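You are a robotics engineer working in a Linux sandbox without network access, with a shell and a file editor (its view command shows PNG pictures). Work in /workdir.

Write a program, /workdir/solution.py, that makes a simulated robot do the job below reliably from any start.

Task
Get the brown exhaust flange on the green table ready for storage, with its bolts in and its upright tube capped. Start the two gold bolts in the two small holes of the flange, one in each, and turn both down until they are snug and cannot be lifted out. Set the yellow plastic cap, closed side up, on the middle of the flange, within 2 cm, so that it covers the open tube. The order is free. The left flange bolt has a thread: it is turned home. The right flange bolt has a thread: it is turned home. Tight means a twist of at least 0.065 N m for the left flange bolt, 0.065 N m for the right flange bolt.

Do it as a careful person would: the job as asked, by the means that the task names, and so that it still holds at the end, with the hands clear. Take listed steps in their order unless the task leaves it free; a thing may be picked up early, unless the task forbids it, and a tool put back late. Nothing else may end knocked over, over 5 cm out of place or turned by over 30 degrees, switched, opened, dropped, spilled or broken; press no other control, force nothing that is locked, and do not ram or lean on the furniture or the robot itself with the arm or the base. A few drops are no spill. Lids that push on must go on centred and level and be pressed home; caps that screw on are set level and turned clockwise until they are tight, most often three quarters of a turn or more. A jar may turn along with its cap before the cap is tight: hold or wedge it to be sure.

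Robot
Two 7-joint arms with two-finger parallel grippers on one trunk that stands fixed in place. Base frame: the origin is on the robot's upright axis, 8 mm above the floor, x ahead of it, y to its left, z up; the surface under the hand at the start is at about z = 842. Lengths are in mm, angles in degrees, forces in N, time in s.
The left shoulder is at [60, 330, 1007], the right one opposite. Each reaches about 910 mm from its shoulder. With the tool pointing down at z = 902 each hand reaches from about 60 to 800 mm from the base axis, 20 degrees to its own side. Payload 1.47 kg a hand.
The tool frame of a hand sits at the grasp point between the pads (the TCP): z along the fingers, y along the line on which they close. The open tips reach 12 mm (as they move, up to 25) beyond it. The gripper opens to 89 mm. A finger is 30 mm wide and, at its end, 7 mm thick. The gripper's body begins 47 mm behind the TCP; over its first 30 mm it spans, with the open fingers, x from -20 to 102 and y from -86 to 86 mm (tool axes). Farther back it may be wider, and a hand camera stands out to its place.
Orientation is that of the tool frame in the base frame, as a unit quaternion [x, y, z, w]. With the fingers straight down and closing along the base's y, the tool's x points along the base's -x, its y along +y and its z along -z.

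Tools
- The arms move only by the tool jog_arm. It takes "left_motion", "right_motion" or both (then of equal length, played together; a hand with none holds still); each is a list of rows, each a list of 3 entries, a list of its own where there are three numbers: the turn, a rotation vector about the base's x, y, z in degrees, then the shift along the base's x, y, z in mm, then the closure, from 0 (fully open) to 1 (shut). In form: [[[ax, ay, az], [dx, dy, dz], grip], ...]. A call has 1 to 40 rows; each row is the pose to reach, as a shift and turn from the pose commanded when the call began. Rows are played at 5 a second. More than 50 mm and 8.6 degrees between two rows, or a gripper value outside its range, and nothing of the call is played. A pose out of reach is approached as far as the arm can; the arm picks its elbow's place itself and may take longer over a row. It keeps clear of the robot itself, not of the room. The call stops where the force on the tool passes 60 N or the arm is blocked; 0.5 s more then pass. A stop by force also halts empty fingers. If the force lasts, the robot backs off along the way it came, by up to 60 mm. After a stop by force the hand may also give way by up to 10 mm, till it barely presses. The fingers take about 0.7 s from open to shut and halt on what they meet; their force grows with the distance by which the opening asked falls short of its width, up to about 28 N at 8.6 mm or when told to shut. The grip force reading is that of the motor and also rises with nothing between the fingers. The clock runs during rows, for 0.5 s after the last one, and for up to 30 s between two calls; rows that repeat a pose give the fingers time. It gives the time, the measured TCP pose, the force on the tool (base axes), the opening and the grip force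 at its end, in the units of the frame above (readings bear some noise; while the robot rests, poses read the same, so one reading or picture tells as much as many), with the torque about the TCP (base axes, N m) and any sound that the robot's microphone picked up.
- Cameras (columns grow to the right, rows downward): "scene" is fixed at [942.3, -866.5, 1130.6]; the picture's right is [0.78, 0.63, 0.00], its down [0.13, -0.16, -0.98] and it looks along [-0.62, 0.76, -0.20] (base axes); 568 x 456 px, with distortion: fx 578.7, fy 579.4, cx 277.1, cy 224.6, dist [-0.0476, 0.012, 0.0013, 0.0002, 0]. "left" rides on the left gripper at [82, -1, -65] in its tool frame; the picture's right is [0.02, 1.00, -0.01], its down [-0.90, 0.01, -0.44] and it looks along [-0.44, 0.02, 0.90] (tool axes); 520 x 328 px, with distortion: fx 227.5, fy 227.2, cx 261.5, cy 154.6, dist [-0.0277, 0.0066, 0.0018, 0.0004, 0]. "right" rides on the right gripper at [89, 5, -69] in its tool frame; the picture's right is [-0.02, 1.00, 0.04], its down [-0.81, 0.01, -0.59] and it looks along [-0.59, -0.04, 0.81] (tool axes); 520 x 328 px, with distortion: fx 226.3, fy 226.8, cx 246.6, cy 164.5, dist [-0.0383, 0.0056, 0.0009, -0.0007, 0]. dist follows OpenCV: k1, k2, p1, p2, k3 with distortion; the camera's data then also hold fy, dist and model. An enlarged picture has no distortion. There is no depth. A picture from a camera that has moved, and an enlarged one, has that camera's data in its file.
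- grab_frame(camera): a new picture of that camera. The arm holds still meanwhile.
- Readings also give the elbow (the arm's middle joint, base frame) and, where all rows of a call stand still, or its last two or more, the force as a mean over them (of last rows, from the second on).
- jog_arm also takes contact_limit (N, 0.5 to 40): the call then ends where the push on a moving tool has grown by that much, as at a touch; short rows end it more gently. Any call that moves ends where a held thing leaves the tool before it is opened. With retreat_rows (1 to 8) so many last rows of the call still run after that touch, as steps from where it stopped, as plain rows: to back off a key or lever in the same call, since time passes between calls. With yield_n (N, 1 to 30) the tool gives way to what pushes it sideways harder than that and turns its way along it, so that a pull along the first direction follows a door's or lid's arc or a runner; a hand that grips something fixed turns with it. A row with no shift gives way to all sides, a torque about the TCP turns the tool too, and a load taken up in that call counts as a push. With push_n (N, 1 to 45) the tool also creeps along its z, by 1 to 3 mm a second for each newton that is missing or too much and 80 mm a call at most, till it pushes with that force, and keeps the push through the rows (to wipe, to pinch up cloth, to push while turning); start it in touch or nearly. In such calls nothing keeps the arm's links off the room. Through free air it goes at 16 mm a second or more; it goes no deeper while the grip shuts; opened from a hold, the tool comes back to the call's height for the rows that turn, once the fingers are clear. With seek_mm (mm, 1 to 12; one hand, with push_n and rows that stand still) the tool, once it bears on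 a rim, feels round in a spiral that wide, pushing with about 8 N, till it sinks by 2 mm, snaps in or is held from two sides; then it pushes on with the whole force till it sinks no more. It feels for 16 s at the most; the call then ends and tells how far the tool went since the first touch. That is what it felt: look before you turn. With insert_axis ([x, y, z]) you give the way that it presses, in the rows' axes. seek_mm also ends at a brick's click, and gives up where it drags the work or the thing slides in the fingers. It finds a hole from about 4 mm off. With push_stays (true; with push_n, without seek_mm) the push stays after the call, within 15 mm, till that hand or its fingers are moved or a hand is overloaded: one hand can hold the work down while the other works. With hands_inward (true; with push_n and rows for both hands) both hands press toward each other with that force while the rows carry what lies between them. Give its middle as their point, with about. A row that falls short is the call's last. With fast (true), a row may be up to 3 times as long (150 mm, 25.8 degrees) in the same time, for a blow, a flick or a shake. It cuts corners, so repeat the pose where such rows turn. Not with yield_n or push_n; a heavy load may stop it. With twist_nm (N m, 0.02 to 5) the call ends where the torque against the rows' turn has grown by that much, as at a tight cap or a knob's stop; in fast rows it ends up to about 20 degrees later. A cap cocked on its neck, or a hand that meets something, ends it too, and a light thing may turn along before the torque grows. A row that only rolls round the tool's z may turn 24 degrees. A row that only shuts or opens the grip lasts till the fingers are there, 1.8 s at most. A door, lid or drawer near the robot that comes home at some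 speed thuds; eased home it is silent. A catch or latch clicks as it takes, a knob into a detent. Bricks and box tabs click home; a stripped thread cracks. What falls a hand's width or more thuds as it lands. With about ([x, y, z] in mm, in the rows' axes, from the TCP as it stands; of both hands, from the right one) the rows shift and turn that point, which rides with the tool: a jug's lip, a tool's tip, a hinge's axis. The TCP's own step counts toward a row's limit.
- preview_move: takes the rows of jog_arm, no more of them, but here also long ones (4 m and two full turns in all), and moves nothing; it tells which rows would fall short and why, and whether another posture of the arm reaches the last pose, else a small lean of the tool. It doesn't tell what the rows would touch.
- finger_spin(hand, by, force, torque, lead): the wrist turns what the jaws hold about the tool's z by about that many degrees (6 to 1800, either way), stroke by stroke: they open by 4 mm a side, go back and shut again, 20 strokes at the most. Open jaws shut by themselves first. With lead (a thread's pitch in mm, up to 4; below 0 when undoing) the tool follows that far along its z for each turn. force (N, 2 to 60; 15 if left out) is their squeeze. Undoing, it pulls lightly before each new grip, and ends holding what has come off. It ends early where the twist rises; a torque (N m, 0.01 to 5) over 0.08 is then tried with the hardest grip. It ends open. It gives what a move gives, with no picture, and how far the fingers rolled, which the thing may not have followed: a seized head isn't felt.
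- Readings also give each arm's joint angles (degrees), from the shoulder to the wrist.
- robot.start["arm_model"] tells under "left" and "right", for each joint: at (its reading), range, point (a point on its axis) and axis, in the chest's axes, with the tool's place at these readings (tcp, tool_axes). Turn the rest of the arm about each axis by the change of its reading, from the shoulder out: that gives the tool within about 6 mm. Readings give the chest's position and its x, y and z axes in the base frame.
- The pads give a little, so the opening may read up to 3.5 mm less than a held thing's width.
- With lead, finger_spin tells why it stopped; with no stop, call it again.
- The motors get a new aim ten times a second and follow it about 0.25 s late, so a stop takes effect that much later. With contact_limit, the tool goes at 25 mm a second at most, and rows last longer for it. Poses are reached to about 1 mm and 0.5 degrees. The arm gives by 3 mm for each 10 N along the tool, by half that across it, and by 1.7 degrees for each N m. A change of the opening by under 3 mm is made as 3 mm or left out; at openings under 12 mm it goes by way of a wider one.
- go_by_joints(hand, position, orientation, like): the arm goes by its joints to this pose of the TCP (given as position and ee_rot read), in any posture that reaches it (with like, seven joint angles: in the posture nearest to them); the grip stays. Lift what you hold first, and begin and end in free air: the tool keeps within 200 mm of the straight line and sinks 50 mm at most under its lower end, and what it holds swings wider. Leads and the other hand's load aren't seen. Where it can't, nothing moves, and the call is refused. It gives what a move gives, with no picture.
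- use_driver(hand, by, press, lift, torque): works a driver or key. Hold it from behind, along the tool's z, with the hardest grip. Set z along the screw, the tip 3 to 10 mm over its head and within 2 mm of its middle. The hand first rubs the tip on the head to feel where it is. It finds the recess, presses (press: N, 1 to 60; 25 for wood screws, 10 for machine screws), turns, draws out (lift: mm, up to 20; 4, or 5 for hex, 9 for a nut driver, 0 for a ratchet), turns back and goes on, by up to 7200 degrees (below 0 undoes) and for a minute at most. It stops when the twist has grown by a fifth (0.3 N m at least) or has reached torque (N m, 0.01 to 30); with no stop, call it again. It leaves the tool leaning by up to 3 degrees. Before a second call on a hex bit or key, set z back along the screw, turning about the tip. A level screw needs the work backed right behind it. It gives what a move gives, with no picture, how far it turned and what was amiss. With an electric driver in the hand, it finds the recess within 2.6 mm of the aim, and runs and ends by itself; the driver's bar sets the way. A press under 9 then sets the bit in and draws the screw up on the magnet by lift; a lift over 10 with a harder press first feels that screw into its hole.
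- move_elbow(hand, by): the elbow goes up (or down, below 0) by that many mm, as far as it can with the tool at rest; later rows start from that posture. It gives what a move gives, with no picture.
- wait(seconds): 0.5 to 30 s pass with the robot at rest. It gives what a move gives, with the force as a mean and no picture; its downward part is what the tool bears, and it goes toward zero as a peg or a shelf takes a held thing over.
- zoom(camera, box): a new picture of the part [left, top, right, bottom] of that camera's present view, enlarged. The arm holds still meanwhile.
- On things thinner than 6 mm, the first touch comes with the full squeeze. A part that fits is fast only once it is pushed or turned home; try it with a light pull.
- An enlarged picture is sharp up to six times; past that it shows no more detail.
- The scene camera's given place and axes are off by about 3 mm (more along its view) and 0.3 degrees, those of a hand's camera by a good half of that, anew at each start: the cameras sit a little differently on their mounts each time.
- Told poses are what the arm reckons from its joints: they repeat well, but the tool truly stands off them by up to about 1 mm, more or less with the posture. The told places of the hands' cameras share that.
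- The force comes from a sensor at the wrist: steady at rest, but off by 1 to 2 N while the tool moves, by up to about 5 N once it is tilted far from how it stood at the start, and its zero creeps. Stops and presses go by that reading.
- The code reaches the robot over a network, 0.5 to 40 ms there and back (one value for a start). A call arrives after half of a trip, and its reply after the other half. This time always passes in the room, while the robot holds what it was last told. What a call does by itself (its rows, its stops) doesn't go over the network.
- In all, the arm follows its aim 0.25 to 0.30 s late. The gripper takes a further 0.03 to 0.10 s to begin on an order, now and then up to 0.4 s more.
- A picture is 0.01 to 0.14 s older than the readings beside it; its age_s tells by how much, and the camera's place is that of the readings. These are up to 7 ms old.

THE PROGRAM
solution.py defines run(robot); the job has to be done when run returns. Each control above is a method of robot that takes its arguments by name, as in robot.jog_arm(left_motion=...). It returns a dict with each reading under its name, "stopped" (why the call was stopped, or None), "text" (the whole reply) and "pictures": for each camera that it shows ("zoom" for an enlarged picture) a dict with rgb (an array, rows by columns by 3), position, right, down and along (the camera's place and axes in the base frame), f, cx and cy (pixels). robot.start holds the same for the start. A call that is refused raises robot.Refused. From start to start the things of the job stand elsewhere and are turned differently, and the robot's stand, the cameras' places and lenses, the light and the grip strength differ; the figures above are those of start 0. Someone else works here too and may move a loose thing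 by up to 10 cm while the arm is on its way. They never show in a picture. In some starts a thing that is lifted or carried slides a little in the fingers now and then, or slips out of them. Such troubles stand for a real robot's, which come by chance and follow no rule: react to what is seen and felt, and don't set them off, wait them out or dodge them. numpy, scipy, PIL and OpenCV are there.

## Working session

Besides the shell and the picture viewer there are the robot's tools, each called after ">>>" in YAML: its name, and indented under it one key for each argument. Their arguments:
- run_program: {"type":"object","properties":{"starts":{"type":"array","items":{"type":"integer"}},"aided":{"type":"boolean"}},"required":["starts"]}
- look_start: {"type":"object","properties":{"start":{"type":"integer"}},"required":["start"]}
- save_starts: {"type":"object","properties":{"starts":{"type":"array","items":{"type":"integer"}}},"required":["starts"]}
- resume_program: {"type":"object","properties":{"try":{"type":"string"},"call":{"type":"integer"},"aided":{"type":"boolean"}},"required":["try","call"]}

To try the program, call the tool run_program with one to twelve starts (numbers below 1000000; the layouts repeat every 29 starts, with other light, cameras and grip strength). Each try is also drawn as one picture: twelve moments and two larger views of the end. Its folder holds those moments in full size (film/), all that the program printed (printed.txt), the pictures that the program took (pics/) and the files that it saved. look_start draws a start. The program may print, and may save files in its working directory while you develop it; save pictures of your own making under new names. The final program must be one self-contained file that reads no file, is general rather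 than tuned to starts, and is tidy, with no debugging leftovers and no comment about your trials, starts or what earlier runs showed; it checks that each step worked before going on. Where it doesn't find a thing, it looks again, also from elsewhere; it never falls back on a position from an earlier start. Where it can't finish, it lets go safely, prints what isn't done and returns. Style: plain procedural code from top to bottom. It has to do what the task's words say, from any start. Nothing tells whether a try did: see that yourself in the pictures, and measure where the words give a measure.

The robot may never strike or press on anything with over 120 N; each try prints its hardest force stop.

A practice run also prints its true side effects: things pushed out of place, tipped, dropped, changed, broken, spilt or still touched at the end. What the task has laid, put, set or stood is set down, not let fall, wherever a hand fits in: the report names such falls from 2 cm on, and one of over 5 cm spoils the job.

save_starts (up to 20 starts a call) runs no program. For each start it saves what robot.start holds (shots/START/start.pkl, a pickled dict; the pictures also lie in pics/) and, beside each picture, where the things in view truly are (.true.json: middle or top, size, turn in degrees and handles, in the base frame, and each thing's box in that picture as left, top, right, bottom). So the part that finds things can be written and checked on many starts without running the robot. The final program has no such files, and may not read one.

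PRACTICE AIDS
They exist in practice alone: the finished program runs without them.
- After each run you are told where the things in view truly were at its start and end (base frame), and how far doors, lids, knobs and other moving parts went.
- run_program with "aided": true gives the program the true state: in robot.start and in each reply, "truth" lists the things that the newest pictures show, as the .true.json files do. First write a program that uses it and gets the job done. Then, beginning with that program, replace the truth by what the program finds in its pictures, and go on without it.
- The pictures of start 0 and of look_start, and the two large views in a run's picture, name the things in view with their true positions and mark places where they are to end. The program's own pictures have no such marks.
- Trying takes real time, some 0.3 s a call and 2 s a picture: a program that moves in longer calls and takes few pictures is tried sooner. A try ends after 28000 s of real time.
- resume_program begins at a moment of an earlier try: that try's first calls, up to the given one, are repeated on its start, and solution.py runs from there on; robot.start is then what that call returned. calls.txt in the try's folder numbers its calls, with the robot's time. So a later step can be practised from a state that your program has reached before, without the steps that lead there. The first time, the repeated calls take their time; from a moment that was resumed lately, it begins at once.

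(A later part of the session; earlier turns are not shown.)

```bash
GOLD_BOLT = {"name": "bolt", "shape": BOLT, "match": match_bolt, "middle": 16.5, "spot": 10, "rim": COLLAR_RADIUS}
YELLOW_CAP = {"name": "cap", "shape": CAP, "match": match_cap, "middle": 8.0, "spot": 22, "rim": CAP_RADIUS}
GOOD_MATCH = 0.74


def middle_of(kind, pose):
    return place(pose, kind["middle"] * UP)


def tilt_of(pose):
    return np.degrees(np.arccos(np.clip(unit(pose[0][:, 2])[2], -1, 1)))


def hole(job, side):
    return place(job["flange"], [side * HOLE_OFFSET, 0, PLATE_TOP])


def lens_at(job, tool):
    return dict(job["lens"], pose=(tool[0] @ job["mount"][0], place(tool, job["mount"][1])))


def take_view(job, point=None, radius=None):
    """A picture from the working hand's camera: all of it, or enlarged round a point."""
    tool = tool_pose(job)
    if point is None:
        picture = job["robot"].grab_frame(camera=job["hand"])["pictures"][job["hand"]]
    else:
        lens = lens_at(job, tool)
        size = np.array(lens["clear"].shape[::-1])
        half = np.minimum(max(radius * pixels_per_mm(lens, point), 26) * size / size[1], size / 2)
        middle = np.clip(project(lens, point), half, size - half)
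        box = [int(edge) for edge in np.r_[middle - half, middle + half]]
        picture = job["robot"].zoom(camera=job["hand"], box=box)["pictures"]["zoom"]
    return corrected(make_view(picture, tool, reading_of(job, "width")), job["mount_error"])


def scene_view(job):
    return make_view(job["robot"].grab_frame(camera="scene")["pictures"]["scene"])


def nearest_end_first(job, wrist_turns):
    return wrist_turns if wrist_turn(job, present_stance(job)) < 180 else wrist_turns[::-1]


def overhead(job, point, wrist, height=HIGH):
    return within_reach(job, np.r_[point[:2], job["table"] + height, heading(job, point) + wrist, 0], 25)


def look_round(job, point):
    """Whole pictures to all sides from high above the point."""
    views = []
    for wrist in nearest_end_first(job, range(30, 331, 60)):
        travel(job, overhead(job, point, wrist, HIGH + 30))
        views.append(take_view(job))
    return views


def go_to_see(job, point, radius):
    """Brings the camera to where it has a free view of what lies round the point."""
    now, around = present_stance(job), point + ring(radius, 0, 12)
    options = [overhead(job, point, wrist) for wrist in range(30, 331, 15)]

    def cost(stance):
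        lens = lens_at(job, stance_pose(stance))
        unseen = ~in_sight(lens, project(lens, around))
        for shape, pose in ((CYLINDER_HEAD, job["cylinder_head"]), (FLANGE, job["flange"])):
            if pose is not None:
                unseen |= hidden(shape, unplace(pose, lens["pose"][1]), unplace(pose, (point + around) / 2))
        return 1000 * unseen.mean() + abs(wrist_turn(job, stance) - wrist_turn(job, now))

    travel(job, min(options, key=cost))


def measure_flange(job, survey):
    """Finds the flange and looks at it from four sides, which also calibrates the hand's camera."""
    pose, score = search_flange(survey, survey[0]["tool"][1], 330, job["table"] + np.array([-10, 0, 10]))
    if score < 0.35:
        return False
    pose, error = fit_shape(survey, FLANGE, pose, [9, 9, 9, 0, 0, 9, 0], [5, 4, 3, 2, 1, 1], np.zeros(6))
    views = []
    for wrist, back in nearest_end_first(job, [(40, 0), (133, 70), (226, 0), (320, 70)]):
        travel(job, overhead(job, pose[1] - back * direction(heading(job, pose[1]) + wrist), wrist))
        pause(job, 0.5)
        views.append(take_view(job, pose[1] + 25 * UP, 85))
    pose, error = fit_shape(views + survey, FLANGE, pose, [9, 9, 9, 0.1, 0.1, 9, 0.02], [3, 2, 1, 0.5, 0.3, 0.3], error)
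    if min(edge_support(corrected(view, error), FLANGE, pose) for view in views) < 0.55:
        return False
    job.update(flange=pose, table=pose[1][2], mount_error=error)
    return True


def survey_table(job, work):
    """Finds the flange, the table's height, the cylinder head and where the loose parts seem to be."""
    for place_to_look in [work, work] + list(work + ring(200, 0, 4)):
        survey = look_round(job, place_to_look)
        if measure_flange(job, survey):
            break
    else:
        raise RuntimeError("the flange was not found")
    survey = [corrected(view, job["mount_error"]) for view in survey]
    head, score = search_cylinder_head(survey, survey[0]["tool"][1], job["table"])
    job["cylinder_head"] = head if score > 0.12 else None
    job["survey"] = survey


def see_flange(job, point):
    """Renews the flange's pose from where the hand is, and tells how far its holes have moved."""
    def blind_to_load(view):
        if job["load"]:
            covered = silhouette(view, job["load"]["kind"]["shape"], load_pose(job))
            view["clear"] = view["clear"] * ~ndimage.binary_dilation(covered, iterations=5)
        return view

    def fitted(view, pose):
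        pose = fit_shape([view], FLANGE, pose, [5, 5, 0, 0, 0, 5, 0], [6, 4, 3, 2, 1, 0.5, 0.3])
        return pose if edge_support(view, FLANGE, pose) > 0.5 else None

    def searched(view):
        return fitted(view, search_flange([view], job["flange"][1], 240, [job["table"]])[0] or job["flange"])

    before = [hole(job, side) for side in (1, -1)]
    view = blind_to_load(take_view(job, (point + job["flange"][1]) / 2, 65))
    pose = fitted(view, job["flange"]) or searched(view)
    for wrist in (None, 120, 240):
        if pose is None:
            if wrist:
                travel(job, overhead(job, job["flange"][1], wrist))
            pause(job, 1)
            pose = searched(blind_to_load(take_view(job)))
    if pose is None:
        raise RuntimeError("the flange is not to be seen")
    if pose[0][:, 0] @ job["flange"][0][:, 0] < 0:
        pose = (pose[0] @ turn("z", 180), pose[1])
    job["flange"] = pose
    return length(np.array([hole(job, side) for side in (1, -1)]) - before).max()


def hover_over_flange(job, stance_for):
    """Goes to a stance that depends on the flange's pose, and follows the flange if it has moved."""
    for _ in range(6):
        stance = stance_for()
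        travel(job, stance)
        if see_flange(job, np.r_[stance[:2], job["table"] + TUBE_TOP]) < 2:
            return stance_for()
        pause(job, 1)
    raise RuntimeError("the flange does not come to rest")


def floor_at(job, point):
    on_plate = cv2.pointPolygonTest(np.float32(plate_outline(0)[:, :2]), tuple(unplace(job["flange"], point)[:2]), False)
    return job["table"] + (PLATE_TOP if on_plate > 0 else 0)


def see_part(job, kind, point, radius):
    """The pose of a loose part within the radius of the point, or None, and the picture."""
    view = take_view(job, point, radius + kind["rim"])
    spots = search_yellow([view], point, radius + 40, point[2] + 4, kind["spot"])
    spots = [spot for spot, _ in spots if length((spot - point)[:2]) < radius + 10 and not is_taken(job, spot)]
    for spot in sorted(spots[:4], key=lambda spot: length(spot - point)):
        pose, score = kind["match"](view, spot, floor_at(job, spot))
        if score > GOOD_MATCH:
            return pose, view
    return None, view


def is_taken(job, spot):
    """Whether a golden spot is a bolt that is in its hole already, or a plug of the cylinder head."""
    if any(length((spot - hole(job, side))[:2]) < 16 for side in job["started"]):
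        return True
    return job["cylinder_head"] is not None and gap_to_block(spot, job["cylinder_head"], DECK_HALF, DECK_TOP) < 5


def find_part(job, kind):
    """Looks for a loose part, ever more widely. Gives its pose and the low things round it."""
    near = job["flange"][1] if job["last_seen"] is None else job["last_seen"]
    near = np.r_[near[:2], job["table"] + kind["middle"]]

    def from_above():
        go_to_see(job, near, 90)
        return [take_view(job)]

    sources = [from_above, lambda: [scene_view(job)], lambda: look_round(job, near)]
    sources += [lambda offset=offset: look_round(job, near + offset) for offset in ring(180, 0, 3)]
    if job["last_seen"] is None:
        sources.insert(0, lambda: job["survey"])
    for source in sources:
        spots = search_yellow(source(), near, 460, near[2] + 4, kind["spot"])
        spots = [(spot - 4 * UP, score) for spot, score in spots if score > 0.18 and not is_taken(job, spot)]
        spots.sort(key=lambda entry: length(entry[0] - near) / 1500 - min(entry[1], 0.033 * kind["spot"]))
        for spot, _ in spots[:4]:
            go_to_see(job, spot, 50)
            pose, view = see_part(job, kind, spot, 40)
            if pose is not None:
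                job["last_seen"] = middle_of(kind, pose)
                return pose, search_clutter(view, kind["shape"], pose, job["table"])
    raise LookupError(f"no loose {kind['name']} was found")


def load_pose(job):
    tool, (rotation, position) = tool_pose(job), job["load"]["in_hand"]
    return tool[0] @ rotation, place(tool, position)


def see_load(job):
    """Renews how the held part sits in the fingers."""
    shape, expected = job["load"]["kind"]["shape"], load_pose(job)
    middle, tool = middle_of(job["load"]["kind"], expected), tool_pose(job)
    view = take_view(job, middle, job["load"]["kind"]["rim"] + 12)
    pose = fit_shape([view], shape, expected, [1, 1, 0.4, 1.5, 1.5, 1, 0], [1.5, 1, 0.6, 0.3, 0.2])
    if edge_support(view, shape, pose) < 0.6:
        raise RuntimeError("the part has shifted in the fingers")
    job["load"]["in_hand"] = (tool[0].T @ pose[0], unplace(tool, pose[1]))


def see_bolt_in_hole(job, side):
    """The pose of the bolt that stands in that hole, or None."""
    mouth = hole(job, side)
    view = take_view(job, mouth + 15 * UP, 28)
    poses = [(turn("z", yaw), mouth - depth * UP) for yaw in range(0, 60, 20) for depth in np.linspace(0, SHANK_LENGTH, 6)]
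    fits = [fit_shape([view], BOLT, pose, [0.4, 0.4, 3, 0, 0, 15, 0], [2, 1.5, 1, 0.5, 0.3]) for pose in poses]
    pose = max(fits, key=lambda fit: edge_support(view, BOLT, fit))
    return pose if edge_support(view, BOLT, pose) > 0.55 else None


E
cat > src/60_job.py <<'E'
# ---------------------------------------------------------------- picking up and putting down

GRIP_OVER_COLLAR = 3.0
HEAD_GRIP = COLLAR_TOP + GRIP_OVER_COLLAR + tip_reach(HEAD_WIDTH)   # the TCP over the tip of a held bolt
REGRIP_WIDTH = 25.0     # passes the corners of a bolt's head and still misses the tube


def feel_height(job):
    """Touches the flange's plate with the fingertips, which ties the camera's heights to the hand's."""
    side = max((1, -1), key=lambda side: len(turning_range(job, side)))

    def above_hole():
        return np.r_[hole(job, side) + (tip_reach(HEAD_WIDTH) + 45) * UP, np.median(turning_range(job, side)), 0]

    job["asked_width"] = HEAD_WIDTH
    touch = shifted(hover_over_flange(job, above_hole), -45 * UP)
    if slide(job, shifted(touch, 9 * UP), contact_limit=6) or not slide(job, shifted(touch, -9 * UP), 0.8, contact_limit=3):
        raise RuntimeError("the plate was not felt where it was seen")
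    error = (tool_pose(job)[1][2] - touch[2]) * UP
    job["mount_error"] = job["mount_error"] + np.r_[error @ lens_at(job, tool_pose(job))["pose"][0], 0, 0, 0]
    job.update(table=job["table"] + error[2], flange=(job["flange"][0], job["flange"][1] + error))
    rise(job, 100)


def head_grasps(pose):
    """Upright stances that take a standing bolt across two flats."""
    return [np.r_[pose[1] + HEAD_GRIP * UP, bearing(pose[0][:, 0]) + yaw, 0] for yaw in range(0, 360, 60)]


def rim_grasp(point, width, yaw, leans, heights):
    """The stance that pinches a rim at the point, leaning by leans[0], or None.

    The pads reach as far past the point as the ground allows, which lies the given
    heights under it when the hand has the given leans (on picking up and putting down).
    """
    offsets = np.arange(-9.0, 9.1)
    depths = np.min([(height - 1 - (PAD_HALF + np.sign(lean) * offsets) * abs(np.sin(lean))) / np.cos(lean)
                     for lean, height in zip(np.radians(leans), heights)], 0).clip(None, 9)
    best = (depths - 0.05 * abs(offsets)).argmax()
    if depths[best] < 2.5:
        return None
    stance = np.r_[point, yaw, leans[0]]
    return shifted(stance, -stance_pose(stance)[0] @ [offsets[best], 0, tip_reach(width) - depths[best]])


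def best_stance(job, stances, width, clutter=(), at_flange=False):
    """The stance with the most room and reach and the least lean, or None if none will do."""
    stances = [stance for stance in stances if stance is not None and 25 < wrist_turn(job, stance) < 335
               and spare_reach(job, shifted(stance, 30 * UP)) > 3]
    if not stances:
        return None
    rooms = room(job, stances, width, clutter, at_flange)
    merits = [min(gap, 28) + min(spare_reach(job, stance), 25) / 2 - abs(stance[4]) / 5
              - abs(wrist_turn(job, stance) - 180) * (0.01 + abs(stance[4]) / 1000) - 100 * (gap < 3)
              for stance, gap in zip(stances, rooms)]
    return stances[np.argmax(merits)] if rooms[np.argmax(merits)] >= 3 else None


def pick_up(job, kind, pose, grasp, width):
    """Takes the part and lifts it. It is looked at above and between the fingers, in case it has moved."""
    job["asked_width"] = width + 16
    offset = grasp[:3] - middle_of(kind, pose)
    travel(job, shifted(grasp, 30 * UP))
    for tolerance in (4, 3):
        seen, _ = see_part(job, kind, middle_of(kind, pose), 14)
        if seen is None or length(middle_of(kind, seen) - middle_of(kind, pose)) > tolerance:
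            raise RuntimeError(f"the {kind['name']} is no longer where it was")
        pose, grasp = seen, np.r_[middle_of(kind, seen) + offset, grasp[3:]]
        if tool_pose(job)[1][2] > grasp[2] + 5 and slide(job, grasp, 5, contact_limit=5):
            raise RuntimeError(f"the fingers met something on the way down to the {kind['name']}")
    trim(job, grasp)
    set_opening(job, max(width - 8, 12) if kind is YELLOW_CAP else 0)
    if not -3.5 < reading_of(job, "width") - width < 1.5:
        raise RuntimeError(f"the fingers did not close on the {kind['name']} as they should")
    tool = tool_pose(job)
    job["load"] = {"kind": kind, "width": reading_of(job, "width"), "in_hand": (tool[0].T @ pose[0], unplace(tool, pose[1]))}
    job["bare_spots"].append(np.r_[middle_of(kind, pose)[:2], job["table"]])
    rise(job, grasp[2] - job["table"] + LOW_THINGS + 6)


def let_go(job, margin=14):
    job["load"] = None
    set_opening(job, reading_of(job, "width") + margin)


def fetch_bolt(job):
    """Ends with a bolt held upright by its head."""
    pose, clutter = find_part(job, GOLD_BOLT)
    grasp = best_stance(job, head_grasps(pose), HEAD_WIDTH + 16, clutter) if tilt_of(pose) < 10 else None
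    if grasp is None:
        raise LookupError("no grasp")
    pick_up(job, GOLD_BOLT, pose, grasp, HEAD_WIDTH)


def fetch_cap(job):
    """Ends with the cap held closed side up."""
    pose, clutter = find_part(job, YELLOW_CAP)
    width = 2 * CAP_RADIUS * length(pose[0][0])
    grasps = [rim_grasp(pose[1] + 12 * UP, width, yaw, [lean], [11]) for yaw in range(0, 360, 15) for lean in (0, 15, 30, 45)]
    grasp = best_stance(job, grasps, width + 16, clutter)
    if grasp is None:
        raise LookupError("no grasp")
    pick_up(job, YELLOW_CAP, pose, grasp, width)


# ---------------------------------------------------------------- the bolts

def turning_range(job, side):
    """The longest run of yaws, 5 degrees apart, through which the hand can turn a bolt in that hole."""
    top = hole(job, side) + HEAD_GRIP * UP
    if spare_reach(job, np.r_[top + 25 * UP, 0, 0]) < 4:
        return []
    yaws = heading(job, top) + np.arange(25, 336, 5)
    free = room(job, [np.r_[top - SHANK_LENGTH * UP, yaw, 0] for yaw in yaws], REGRIP_WIDTH, at_flange=True) > 10
    runs, _ = ndimage.label(free)
    return yaws[runs == 1 + np.bincount(runs, minlength=2)[1:].argmax()]


def roll_steps(degrees, sink=0.0, pivot=np.zeros(3)):
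    """Steps that turn the hand about the upright through a point beside the TCP."""
    count = int(np.ceil(abs(degrees) / 22))
    return [(share * degrees * UP, pivot - turn("z", share * degrees) @ pivot - share * sink * UP)
            for share in np.arange(1, count + 1) / count]


def stroke_length(yaws):
    """Whole sixths of a turn, so that each new grip meets flats again."""
    return min(300, 60 * int((yaws[-1] - yaws[0] - 5) // 60))


def start_bolt(job, side):
    """Sets the held bolt on the hole and turns it under a light push till a pull shows that the thread holds."""
    def above_hole():
        return np.r_[hole(job, side) + (HEAD_GRIP + 23) * UP, turning_range(job, side)[-1], 0]

    stance = hover_over_flange(job, above_hole)
    see_load(job)
    pivot = load_pose(job)[1] - tool_pose(job)[1]
    touch = np.r_[hole(job, side) - pivot, stance[3:]]
    early = slide(job, shifted(touch, 4 * UP), 5, contact_limit=5)
    if see_flange(job, hole(job, side)) > 2 or early:
        raise RuntimeError("the hole is not where the bolt came down")
    touch = np.r_[hole(job, side) - pivot, stance[3:]]
    trim(job, shifted(touch, 4 * UP))
    hanging = reading_of(job, "force")[2]
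    if not slide(job, shifted(touch, -4 * UP), 0.7, contact_limit=3):
        raise RuntimeError("the bolt met nothing at the hole")
    jog(job, [(0 * UP, 0 * UP)] * 3, push_n=5)
    jog(job, roll_steps(-stroke_length(turning_range(job, side))), push_n=5, twist_nm=0.1)
    for _ in range(5):
        pull = hanging - reading_of(job, "force")[2]
        if pull > 1.2:
            job["started"].add(side)
            job["last_seen"] = None
            jog(job, [(0 * UP, -0.4 * pull * UP)])
            let_go(job, REGRIP_WIDTH - HEAD_WIDTH)
            return
        jog(job, [(0 * UP, (0.8 - 0.3 * min(pull, 0)) * UP)] * 3)
    raise RuntimeError("the thread did not catch")


def grip_started_bolt(job, side):
    """Takes the head of the bolt in that hole at the start of a stroke. Gives how far it has yet to go."""
    def above_hole():
        return np.r_[hole(job, side) + (HEAD_GRIP + 23) * UP, np.median(turning_range(job, side)), 0]

    job["asked_width"] = REGRIP_WIDTH
    if length(tool_pose(job)[1] - hole(job, side) - (HEAD_GRIP - 7) * UP) > 12:
        hover_over_flange(job, above_hole)
    else:
        see_flange(job, hole(job, side))
    bolt = see_bolt_in_hole(job, side)
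    if bolt is None:
        job["started"].discard(side)
        job["last_seen"] = hole(job, side)
        raise RuntimeError("the bolt is not in its hole")
    last = turning_range(job, side)[-1]
    grip = np.r_[bolt[1] + HEAD_GRIP * UP, present_stance(job)[3], 0]
    if slide(job, grip, 5, contact_limit=5):
        raise RuntimeError("the fingers met something on the way down to the bolt's head")
    trim(job, grip)
    yaw = last + 5 - (last + 5 - bearing(bolt[0][:, 0])) % 60
    return bolt[1][2] + SHANK_LENGTH - hole(job, side)[2], wrist_turn(job, np.r_[grip[:3], yaw]) - wrist_turn(job, grip)


def turn_home(job, side):
    """Turns the bolt down stroke by stroke till its collar seats, and snugs it."""
    gap, back = grip_started_bolt(job, side)
    yaws = turning_range(job, side)
    stroke = stroke_length(yaws)
    first = min(stroke, 60 * int((wrist_turn(job, present_stance(job)) + back - wrist_turn(job, np.r_[hole(job, side), yaws[0]])) // 60))
    while gap > -3:
        steps = roll_steps(back) if abs(back) > 1 else [(0 * UP, 0 * UP)]
        if jog(job, steps + steps[-1:]):
            raise RuntimeError("the open hand met something as it turned back")
        idle = reading_of(job, "moment")[2]
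        set_opening(job, 0)
        if abs(reading_of(job, "width") - HEAD_WIDTH) > 1.8:
            raise RuntimeError("the fingers missed the flats of the bolt")
        back, first = first or stroke, 0
        if jog(job, roll_steps(-back, PITCH * back / 360), twist_nm=0.06):
            snug(job, idle)
            return
        gap -= PITCH * back / 360
        set_opening(job, REGRIP_WIDTH)
    raise RuntimeError("the bolt turns without getting tight")


def snug(job, idle):
    """Turns on in small steps till the twist is there. If the flange turns along, it is pressed on the table."""
    for step in range(14):
        press = -1.5 * UP if 6 <= step < 11 else 0 * UP
        jog(job, [(-1.2 * UP, press)] + [(-2.4 * UP, press)] * 2)
        if step and reading_of(job, "moment")[2] - idle > SNUG - 0.005:
            if step >= 6:
                jog(job, [(0 * UP, 1.5 * (min(step, 10) - 5) * UP)])
            set_opening(job, REGRIP_WIDTH)
            return
    raise RuntimeError("the bolt did not get snug")


def fit_bolt(job, side):
    if side not in job["started"]:
        if not job["load"]:
            fetch_bolt(job)
        start_bolt(job, side)
    turn_home(job, side)
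    rise(job, 90)
    see_flange(job, hole(job, side))
    bolt = see_bolt_in_hole(job, side)
    if bolt is None or bolt[1][2] + SHANK_LENGTH - hole(job, side)[2] > 1.5:
        raise RuntimeError("the bolt's collar is not down on the plate")


# ---------------------------------------------------------------- the cap

def fit_cap(job):
    if not job["load"]:
        fetch_cap(job)

    def on_tube(gap):
        lean, rim = present_stance(job)[4], place(job["flange"], (TUBE_TOP + gap) * UP)
        stances = [np.r_[rim, heading(job, rim) + wrist, lean] for wrist in range(30, 331, 15)]
        return best_stance(job, [shifted(stance, -stance_pose(stance)[0] @ job["load"]["in_hand"][1]) for stance in stances],
                           2 * CAP_RADIUS + 16, at_flange=True)

    hover_over_flange(job, lambda: on_tube(15))
    see_load(job)
    seat = shifted(present_stance(job), place(job["flange"], TUBE_TOP * UP) - load_pose(job)[1])
    slide(job, shifted(seat, 4 * UP), 5, contact_limit=5)
    trim(job, shifted(seat, 4 * UP))
    if not slide(job, shifted(seat, -CAP_HEIGHT * UP), 0.8, contact_limit=3):
        raise RuntimeError("the cap met nothing at the tube")
    let_go(job)
    rise(job, 130)
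    see_flange(job, job["flange"][1] + TUBE_TOP * UP)
    take_view(job, job["flange"][1] + TUBE_TOP * UP, 45)


# ---------------------------------------------------------------- the job

def back_off(job):
    """After a setback: opens empty fingers a little and lifts the hand clear of the work."""
    if not job["load"] and job["asked_width"] < reading_of(job, "width") - 2:
        let_go(job, 8)
    rise(job, 95)
    pause(job, 1)


def attempt(job, what, step, tries):
    """Runs a step of the job, anew after each setback, and tells whether it got done."""
    for number in range(tries):
        try:
            if number:
                back_off(job)
            step()
            return True
        except (RuntimeError, job["robot"].Refused) as setback:
            print(f"{what}: {setback}")
        except LookupError as dead_end:
            print(f"{what}: {dead_end}")
            break
    return False


def begin(robot):
    """Finds roughly where the work is in the first pictures and picks the arm that reaches it best."""
    job = {"robot": robot, "reading": robot.start, "asked_width": FULL_WIDTH, "mount_error": np.zeros(6),
           "table": NOMINAL_TABLE, "flange": None, "cylinder_head": None, "survey": [], "load": None,
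           "last_seen": None, "bare_spots": [], "started": set()}
    pictures = robot.start["pictures"]
    views = {hand: make_view(pictures[hand], tool_pose(dict(job, hand=hand)), FULL_WIDTH) for hand in SHOULDER}
    views["scene"] = make_view(pictures["scene"])
    flange, _ = search_flange(list(views.values()), [350, 0], 1000, NOMINAL_TABLE + np.array([-8, 0, 8]))
    caps = search_yellow(list(views.values()), flange[1], 420, flange[1][2] + 12, YELLOW_CAP["spot"])
    work = (flange[1] + (caps[0][0] if caps else flange[1])) / 2
    job["hand"] = min(SHOULDER, key=lambda hand: length((work + flange[1]) / 2 - SHOULDER[hand]))
    lens = make_view(pictures[job["hand"]], tool_pose(job), 0.0)
    job.update(lens=lens, mount=(lens["tool"][0].T @ lens["told"][0], unplace(lens["tool"], lens["told"][1])))
    return job, work


def run(robot):
    job, work = begin(robot)
    park_other_arm(job, work)
    attempt(job, "looking over the table", lambda: survey_table(job, work), 2)
    attempt(job, "feeling the height", lambda: feel_height(job), 4)
    undone = []
    for what, step in (("first bolt", lambda: fit_bolt(job, 1)), ("second bolt", lambda: fit_bolt(job, -1)),
                       ("cap", lambda: fit_cap(job))):
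        job["last_seen"] = None
        if not attempt(job, what, step, 5):
            undone.append(what)
            if job["load"]:
                break
    rise(job, HIGH)
    print("not done: " + ", ".join(undone) if undone else "done")
E
cat > dev/debug.py <<'E'


# ---- practice-only instrumentation
import traceback as _tb, time as _time
np.set_printoptions(suppress=True, linewidth=200, precision=1)
_LOG = []
def _log(*a): _LOG.append(' '.join(str(x) for x in a))
def _f(x):
    if isinstance(x, tuple) and len(x) == 2 and isinstance(x[0], np.ndarray) and x[0].shape == (3, 3):
        return f"<{x[1]} y{bearing(x[0][:,0]):.1f} t{tilt_of(x):.1f}>"
    if isinstance(x, dict): return x.get('name', '.')
    if isinstance(x, (tuple, list)): return '(' + ','.join(_f(y) for y in x) + ')' if len(x) < 4 else f'[{len(x)}]'
    if isinstance(x, np.ndarray): return str(x) if x.size < 8 else f'[{len(x)}]'
    if isinstance(x, float): return f'{x:.2f}'
    return '.' if callable(x) else str(x)
_J = {}
def _wrap(name):
    fn = globals().get(name)
    if fn is None: return
    def w(*a, **k):
        if a and isinstance(a[0], dict) and 'robot' in a[0]: _J['job'] = a[0]
        try: r = fn(*a, **k)
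        except Exception as e:
            _log('!', name, repr(e)); raise
        extra = ''
        j = _J.get('job')
        if name in ('see_flange', 'measure_flange', 'feel_height'): extra = _f(j['flange']) + f" sup {_J.get('sup',0):.2f}"
        if name in ('measure_flange', 'feel_height') and j['flange']: extra += f" me {j['mount_error'].round(2).tolist()} sc {length(j['flange'][0][0]):.4f} table {j['table']:.1f}"
        if name == 'see_load' and j['load']: extra = f"{j['load']['in_hand'][1]} axis {np.degrees(j['load']['in_hand'][0][:2,2])} sup {_J.get('sup',0):.2f}"
        if name == 'see_bolt_in_hole': extra = f"sup {_J.get('sup',0):.2f}"
        _log('>', name, ' '.join(_f(x) for x in a[1:]), '=', _f(r), extra)
        return r
    globals()[name] = w
for _n in 'see_flange measure_flange feel_height see_load see_bolt_in_hole match_patch best_stance search_cylinder_head search_flange turning_range pick_up grip_started_bolt put_down see_cap_on_tube'.split(): _wrap(_n)
_es = edge_support
def edge_support(*a):
    _J['sup'] = _es(*a); return _J['sup']
class _R:
    def __init__(s, r): s._r = r; s.start = r.start; s.Refused = r.Refused; s.n = 0; s.last = {}
    def __getattr__(s, name):
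        def call(**k):
            r = getattr(s._r, name)(**k); s.n += 1
            if 'time' in r:
                h = 'left' if 'left_motion' in k else 'right' if 'right_motion' in k else _J['job']['hand']
                rows = k.get(h + '_motion', [[0, 0, 0]])
                st = present_stance({'reading': r, 'hand': h})
                ex = [l[:150] for l in r['text'].split('\n') if not l.startswith(('chest', 'left_', 'right_', 'time')) and 'joints allow' not in l]
                _log(f"{s.n} {r['time']} {name[:3]} {h[0]}{len(rows)}", {a: b for a, b in k.items() if 'motion' not in a} or '', st, 'F', r[h + '_force'], 'Mz', r[h + '_moment'][2], 'w', r[h + '_width'], 'q7', round(r[h + '_joint angles'][6]), 'el', round(r[h + '_elbow'][2]), ex or '')
            else:
                tr = []
                for t in r.get('truth') or []:
                    if 'flange' in t['name'] or 'cap' in t['name']:
                        d = f"{t['name'][:5]}{[int(x) for x in t['centre']]}y{t['yaw']:.0f}t{t['tilt']}"
                        if s.last.get(t['name']) != d: tr.append(d); s.last[t['name']] = d
                _log(s.n, name, k.get('camera', r['text'][:200]), k.get('box', ''), ' '.join(tr))
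                for p in r.get('pictures', {}).values():
                    j = _J.get('job')
                    if j: _J.setdefault('pics', []).append((s.n, {a: b for a, b in p.items() if a != 'rgb'}, tool_pose(j), reading_of(j, 'width'), {a: (j[a] if a != 'load' or not j[a] else dict(j[a], kind=j[a]['kind']['name'])) for a in ('mount_error', 'table', 'flange', 'cylinder_head', 'load', 'hand', 'mount')}))
            return r
        return call
_run = run
def run(robot):
    import pickle
    t = _time.process_time()
    try: _run(_R(robot))
    except Exception: print(_tb.format_exc()[-900:])
    finally:
        _log('cpu', _time.process_time() - t)
        open('log.txt', 'w').write('\n'.join(_LOG)); pickle.dump(_J.get('pics'), open('pics.pkl', 'wb'))
E
cat > dev/build.sh <<'E'
cd /workdir; cat src/*.py > dev/lib.py
if [ "$1" = final ]; then cp dev/lib.py solution.py; else cat dev/lib.py $1 dev/debug.py > solution.py; fi
python3 -c "import solution"; rm -rf __pycache__
E
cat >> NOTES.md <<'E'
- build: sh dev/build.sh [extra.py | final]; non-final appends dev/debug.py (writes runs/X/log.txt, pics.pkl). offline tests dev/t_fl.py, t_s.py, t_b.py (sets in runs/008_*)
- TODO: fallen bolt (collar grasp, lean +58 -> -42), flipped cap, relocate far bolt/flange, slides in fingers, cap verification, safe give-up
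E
sh dev/build.sh; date
```

```text
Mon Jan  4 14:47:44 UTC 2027
```

>>> run_program:
  starts: [0,7,12]
  aided: true

```text
start 0: the program ran to its end; ended at 392 s after 245 calls; force stops 0; side effects: reservoir cap tipped; reservoir cap is still touched; picture: runs/009_start0/film.png
truly, at the start (base frame, mm): exhaust flange middle [533.0, -207.0, 869.0], turned -64.0 degrees; reservoir cap middle [638.0, -404.0, 850.0], turned 90.0 degrees; fourth spark plug middle [471.0, -485.0, 979.0], turned 23.0 degrees; third spark plug middle [387.0, -521.0, 979.0], turned 23.0 degrees; second spark plug middle [303.0, -558.0, 979.0], turned 23.0 degrees; cylinder head middle [329.0, -503.0, 904.0], turned 23.0 degrees; left flange bolt middle [468.0, -251.0, 857.0], turned -48.0 degrees; right flange bolt middle [634.0, -329.0, 857.0], turned -48.0 degrees; bolt dish middle [600.0, -609.0, 851.0], turned 46.0 degrees; bucket tappet middle [437.0, -716.0, 857.0], turned 93.0 degrees; m-ten bolt middle [685.0, -527.0, 860.0], turned 25.0 degrees; m-ten bolt middle [722.0, -507.0, 860.0], turned 67.0 degrees; bucket tappet middle [444.0, -765.0, 857.0], turned 96.0 degrees; m-ten bolt middle [724.0, -565.0, 860.0], turned 58.0 degrees
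truly, at the end (base frame, mm): exhaust flange middle [533.0, -207.0, 869.0], turned -64.0 degrees; reservoir cap middle [538.0, -206.0, 1033.0], turned -95.0 degrees; right flange bolt middle [558.0, -259.0, 863.0], turned 106.0 degrees; left flange bolt middle [508.0, -156.0, 863.0], turned 120.0 degrees; feeler gauge middle [764.0, -174.0, 847.0], turned 100.0 degrees; fourth spark plug middle [471.0, -485.0, 979.0], turned 23.0 degrees; connecting rod middle [823.0, -282.0, 853.0], turned 20.0 degrees; third spark plug middle [387.0, -521.0, 979.0], turned 23.0 degrees; bearing shell middle [763.0, 32.0, 851.0], turned -65.0 degrees; m-ten bolt middle [722.0, -507.0, 860.0], turned 67.0 degrees; m-ten bolt middle [685.0, -527.0, 860.0], turned 25.0 degrees; cylinder head middle [329.0, -503.0, 904.0], turned 23.0 degrees; spanner middle [887.0, -374.0, 845.0], turned 36.0 degrees; second spark plug middle [303.0, -558.0, 979.0], turned 23.0 degrees; m-ten bolt middle [774.0, -530.0, 860.0], turned 15.0 degrees; m-ten bolt middle [724.0, -565.0, 860.0], turned 58.0 degrees
cap: the part has shifted in the fingers
cap: the part has shifted in the fingers
cap: the part has shifted in the fingers
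cap: the part has shifted in the fingers
cap: the part has shifted in the fingers
not done: cap

start 7: the program ran to its end; ended at 362 s after 219 calls; force stops 0; side effects: none; picture: runs/009_start7/film.png
truly, at the start (base frame, mm): exhaust flange middle [573.0, 123.0, 876.0], turned 78.0 degrees; reservoir cap middle [768.0, -1.0, 856.0], turned 176.0 degrees; fourth spark plug middle [610.0, -159.0, 985.0], turned 90.0 degrees; third spark plug middle [610.0, -251.0, 985.0], turned 90.0 degrees; left flange bolt middle [513.0, -24.0, 864.0], turned -5.0 degrees; cylinder head middle [570.0, -297.0, 911.0], turned 90.0 degrees; second spark plug middle [610.0, -343.0, 985.0], turned 90.0 degrees; feeler gauge middle [628.0, 242.0, 854.0], turned 165.0 degrees
truly, at the end (base frame, mm): exhaust flange middle [571.0, 120.0, 876.0], turned 76.0 degrees; reservoir cap middle [806.0, -36.0, 856.0], turned 179.0 degrees; left flange bolt middle [557.0, 65.0, 869.0], turned 14.0 degrees; fourth spark plug middle [610.0, -159.0, 985.0], turned 90.0 degrees; right flange bolt middle [584.0, 176.0, 869.0], turned 77.0 degrees; connecting rod middle [766.0, 224.0, 859.0], turned 98.0 degrees; feeler gauge middle [628.0, 242.0, 854.0], turned 165.0 degrees; m-ten bolt middle [863.0, -27.0, 866.0], turned 63.0 degrees; m-ten bolt middle [862.0, -74.0, 866.0], turned 37.0 degrees; third spark plug middle [610.0, -251.0, 985.0], turned 90.0 degrees; first spark plug middle [610.0, -435.0, 985.0], turned 90.0 degrees; second spark plug middle [610.0, -343.0, 985.0], turned 90.0 degrees; m-ten bolt middle [921.0, -31.0, 866.0], turned 39.0 degrees; m-ten bolt middle [931.0, -75.0, 866.0], turned 67.0 degrees; cylinder head middle [570.0,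 -297.0, 911.0], turned 90.0 degrees; bolt dish middle [870.0, -205.0, 858.0], turned 83.0 degrees
cap: the hand fell short of its goal (out of reach)
cap: the hand fell short of its goal (out of reach)
cap: the hand fell short of its goal (out of reach)
cap: the cap is no longer where it was
cap: the hand fell short of its goal (out of reach)
not done: cap

start 12: the program ran to its end; ended at 253 s after 164 calls; force stops 0; side effects: none; picture: runs/009_start12/film.png
truly, at the start (base frame, mm): exhaust flange middle [597.0, -259.0, 877.0], turned 51.0 degrees; reservoir cap middle [607.0, -452.0, 857.0], turned -86.0 degrees; third spark plug middle [354.0, -467.0, 986.0], turned 42.0 degrees; second spark plug middle [286.0, -528.0, 986.0], turned 42.0 degrees; fourth spark plug middle [422.0, -405.0, 986.0], turned 42.0 degrees; first spark plug middle [218.0, -590.0, 986.0], turned 42.0 degrees; cylinder head middle [293.0, -468.0, 912.0], turned 42.0 degrees; left flange bolt middle [456.0, -271.0, 865.0], turned -51.0 degrees; bucket tappet middle [381.0, -742.0, 864.0], turned 90.0 degrees; bolt dish middle [563.0, -639.0, 858.0], turned 24.0 degrees; right flange bolt middle [617.0, -360.0, 865.0], turned -51.0 degrees; bucket tappet middle [385.0, -791.0, 864.0], turned 93.0 degrees; m-ten bolt middle [658.0, -556.0, 867.0], turned 36.0 degrees; bearing shell middle [750.0, -69.0, 859.0], turned 0.0 degrees; tappet tray middle [337.0, -814.0, 860.0], turned 92.0 degrees
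truly, at the end (base frame, mm): exhaust flange middle [595.0, -258.0, 877.0], turned 46.0 degrees; reservoir cap middle [594.0, -258.0, 912.0], turned -63.0 degrees; right flange bolt middle [634.0, -216.0, 870.0], turned 102.0 degrees; left flange bolt middle [456.0, -271.0, 865.0], turned -51.0 degrees; fourth spark plug middle [422.0, -405.0, 986.0], turned 42.0 degrees; connecting rod middle [768.0, -313.0, 860.0], turned 41.0 degrees; feeler gauge middle [813.0, -159.0, 855.0], turned 108.0 degrees; bearing shell middle [750.0, -69.0, 859.0], turned 0.0 degrees; third spark plug middle [354.0, -467.0, 986.0], turned 42.0 degrees; m-ten bolt middle [658.0, -556.0, 867.0], turned 36.0 degrees; m-ten bolt middle [709.0, -542.0, 867.0], turned 95.0 degrees; cylinder head middle [293.0, -468.0, 912.0], turned 42.0 degrees; m-ten bolt middle [696.0, -594.0, 867.0], turned 63.0 degrees; m-ten bolt middle [740.0, -581.0, 867.0], turned -7.0 degrees; spanner middle [879.0, -469.0, 852.0], turned 28.0 degrees; second spark plug middle [286.0, -528.0, 986.0], turned 42.0 degrees
first bolt: the bolt did not get snug
second bolt: no grasp
not done: second bolt
```

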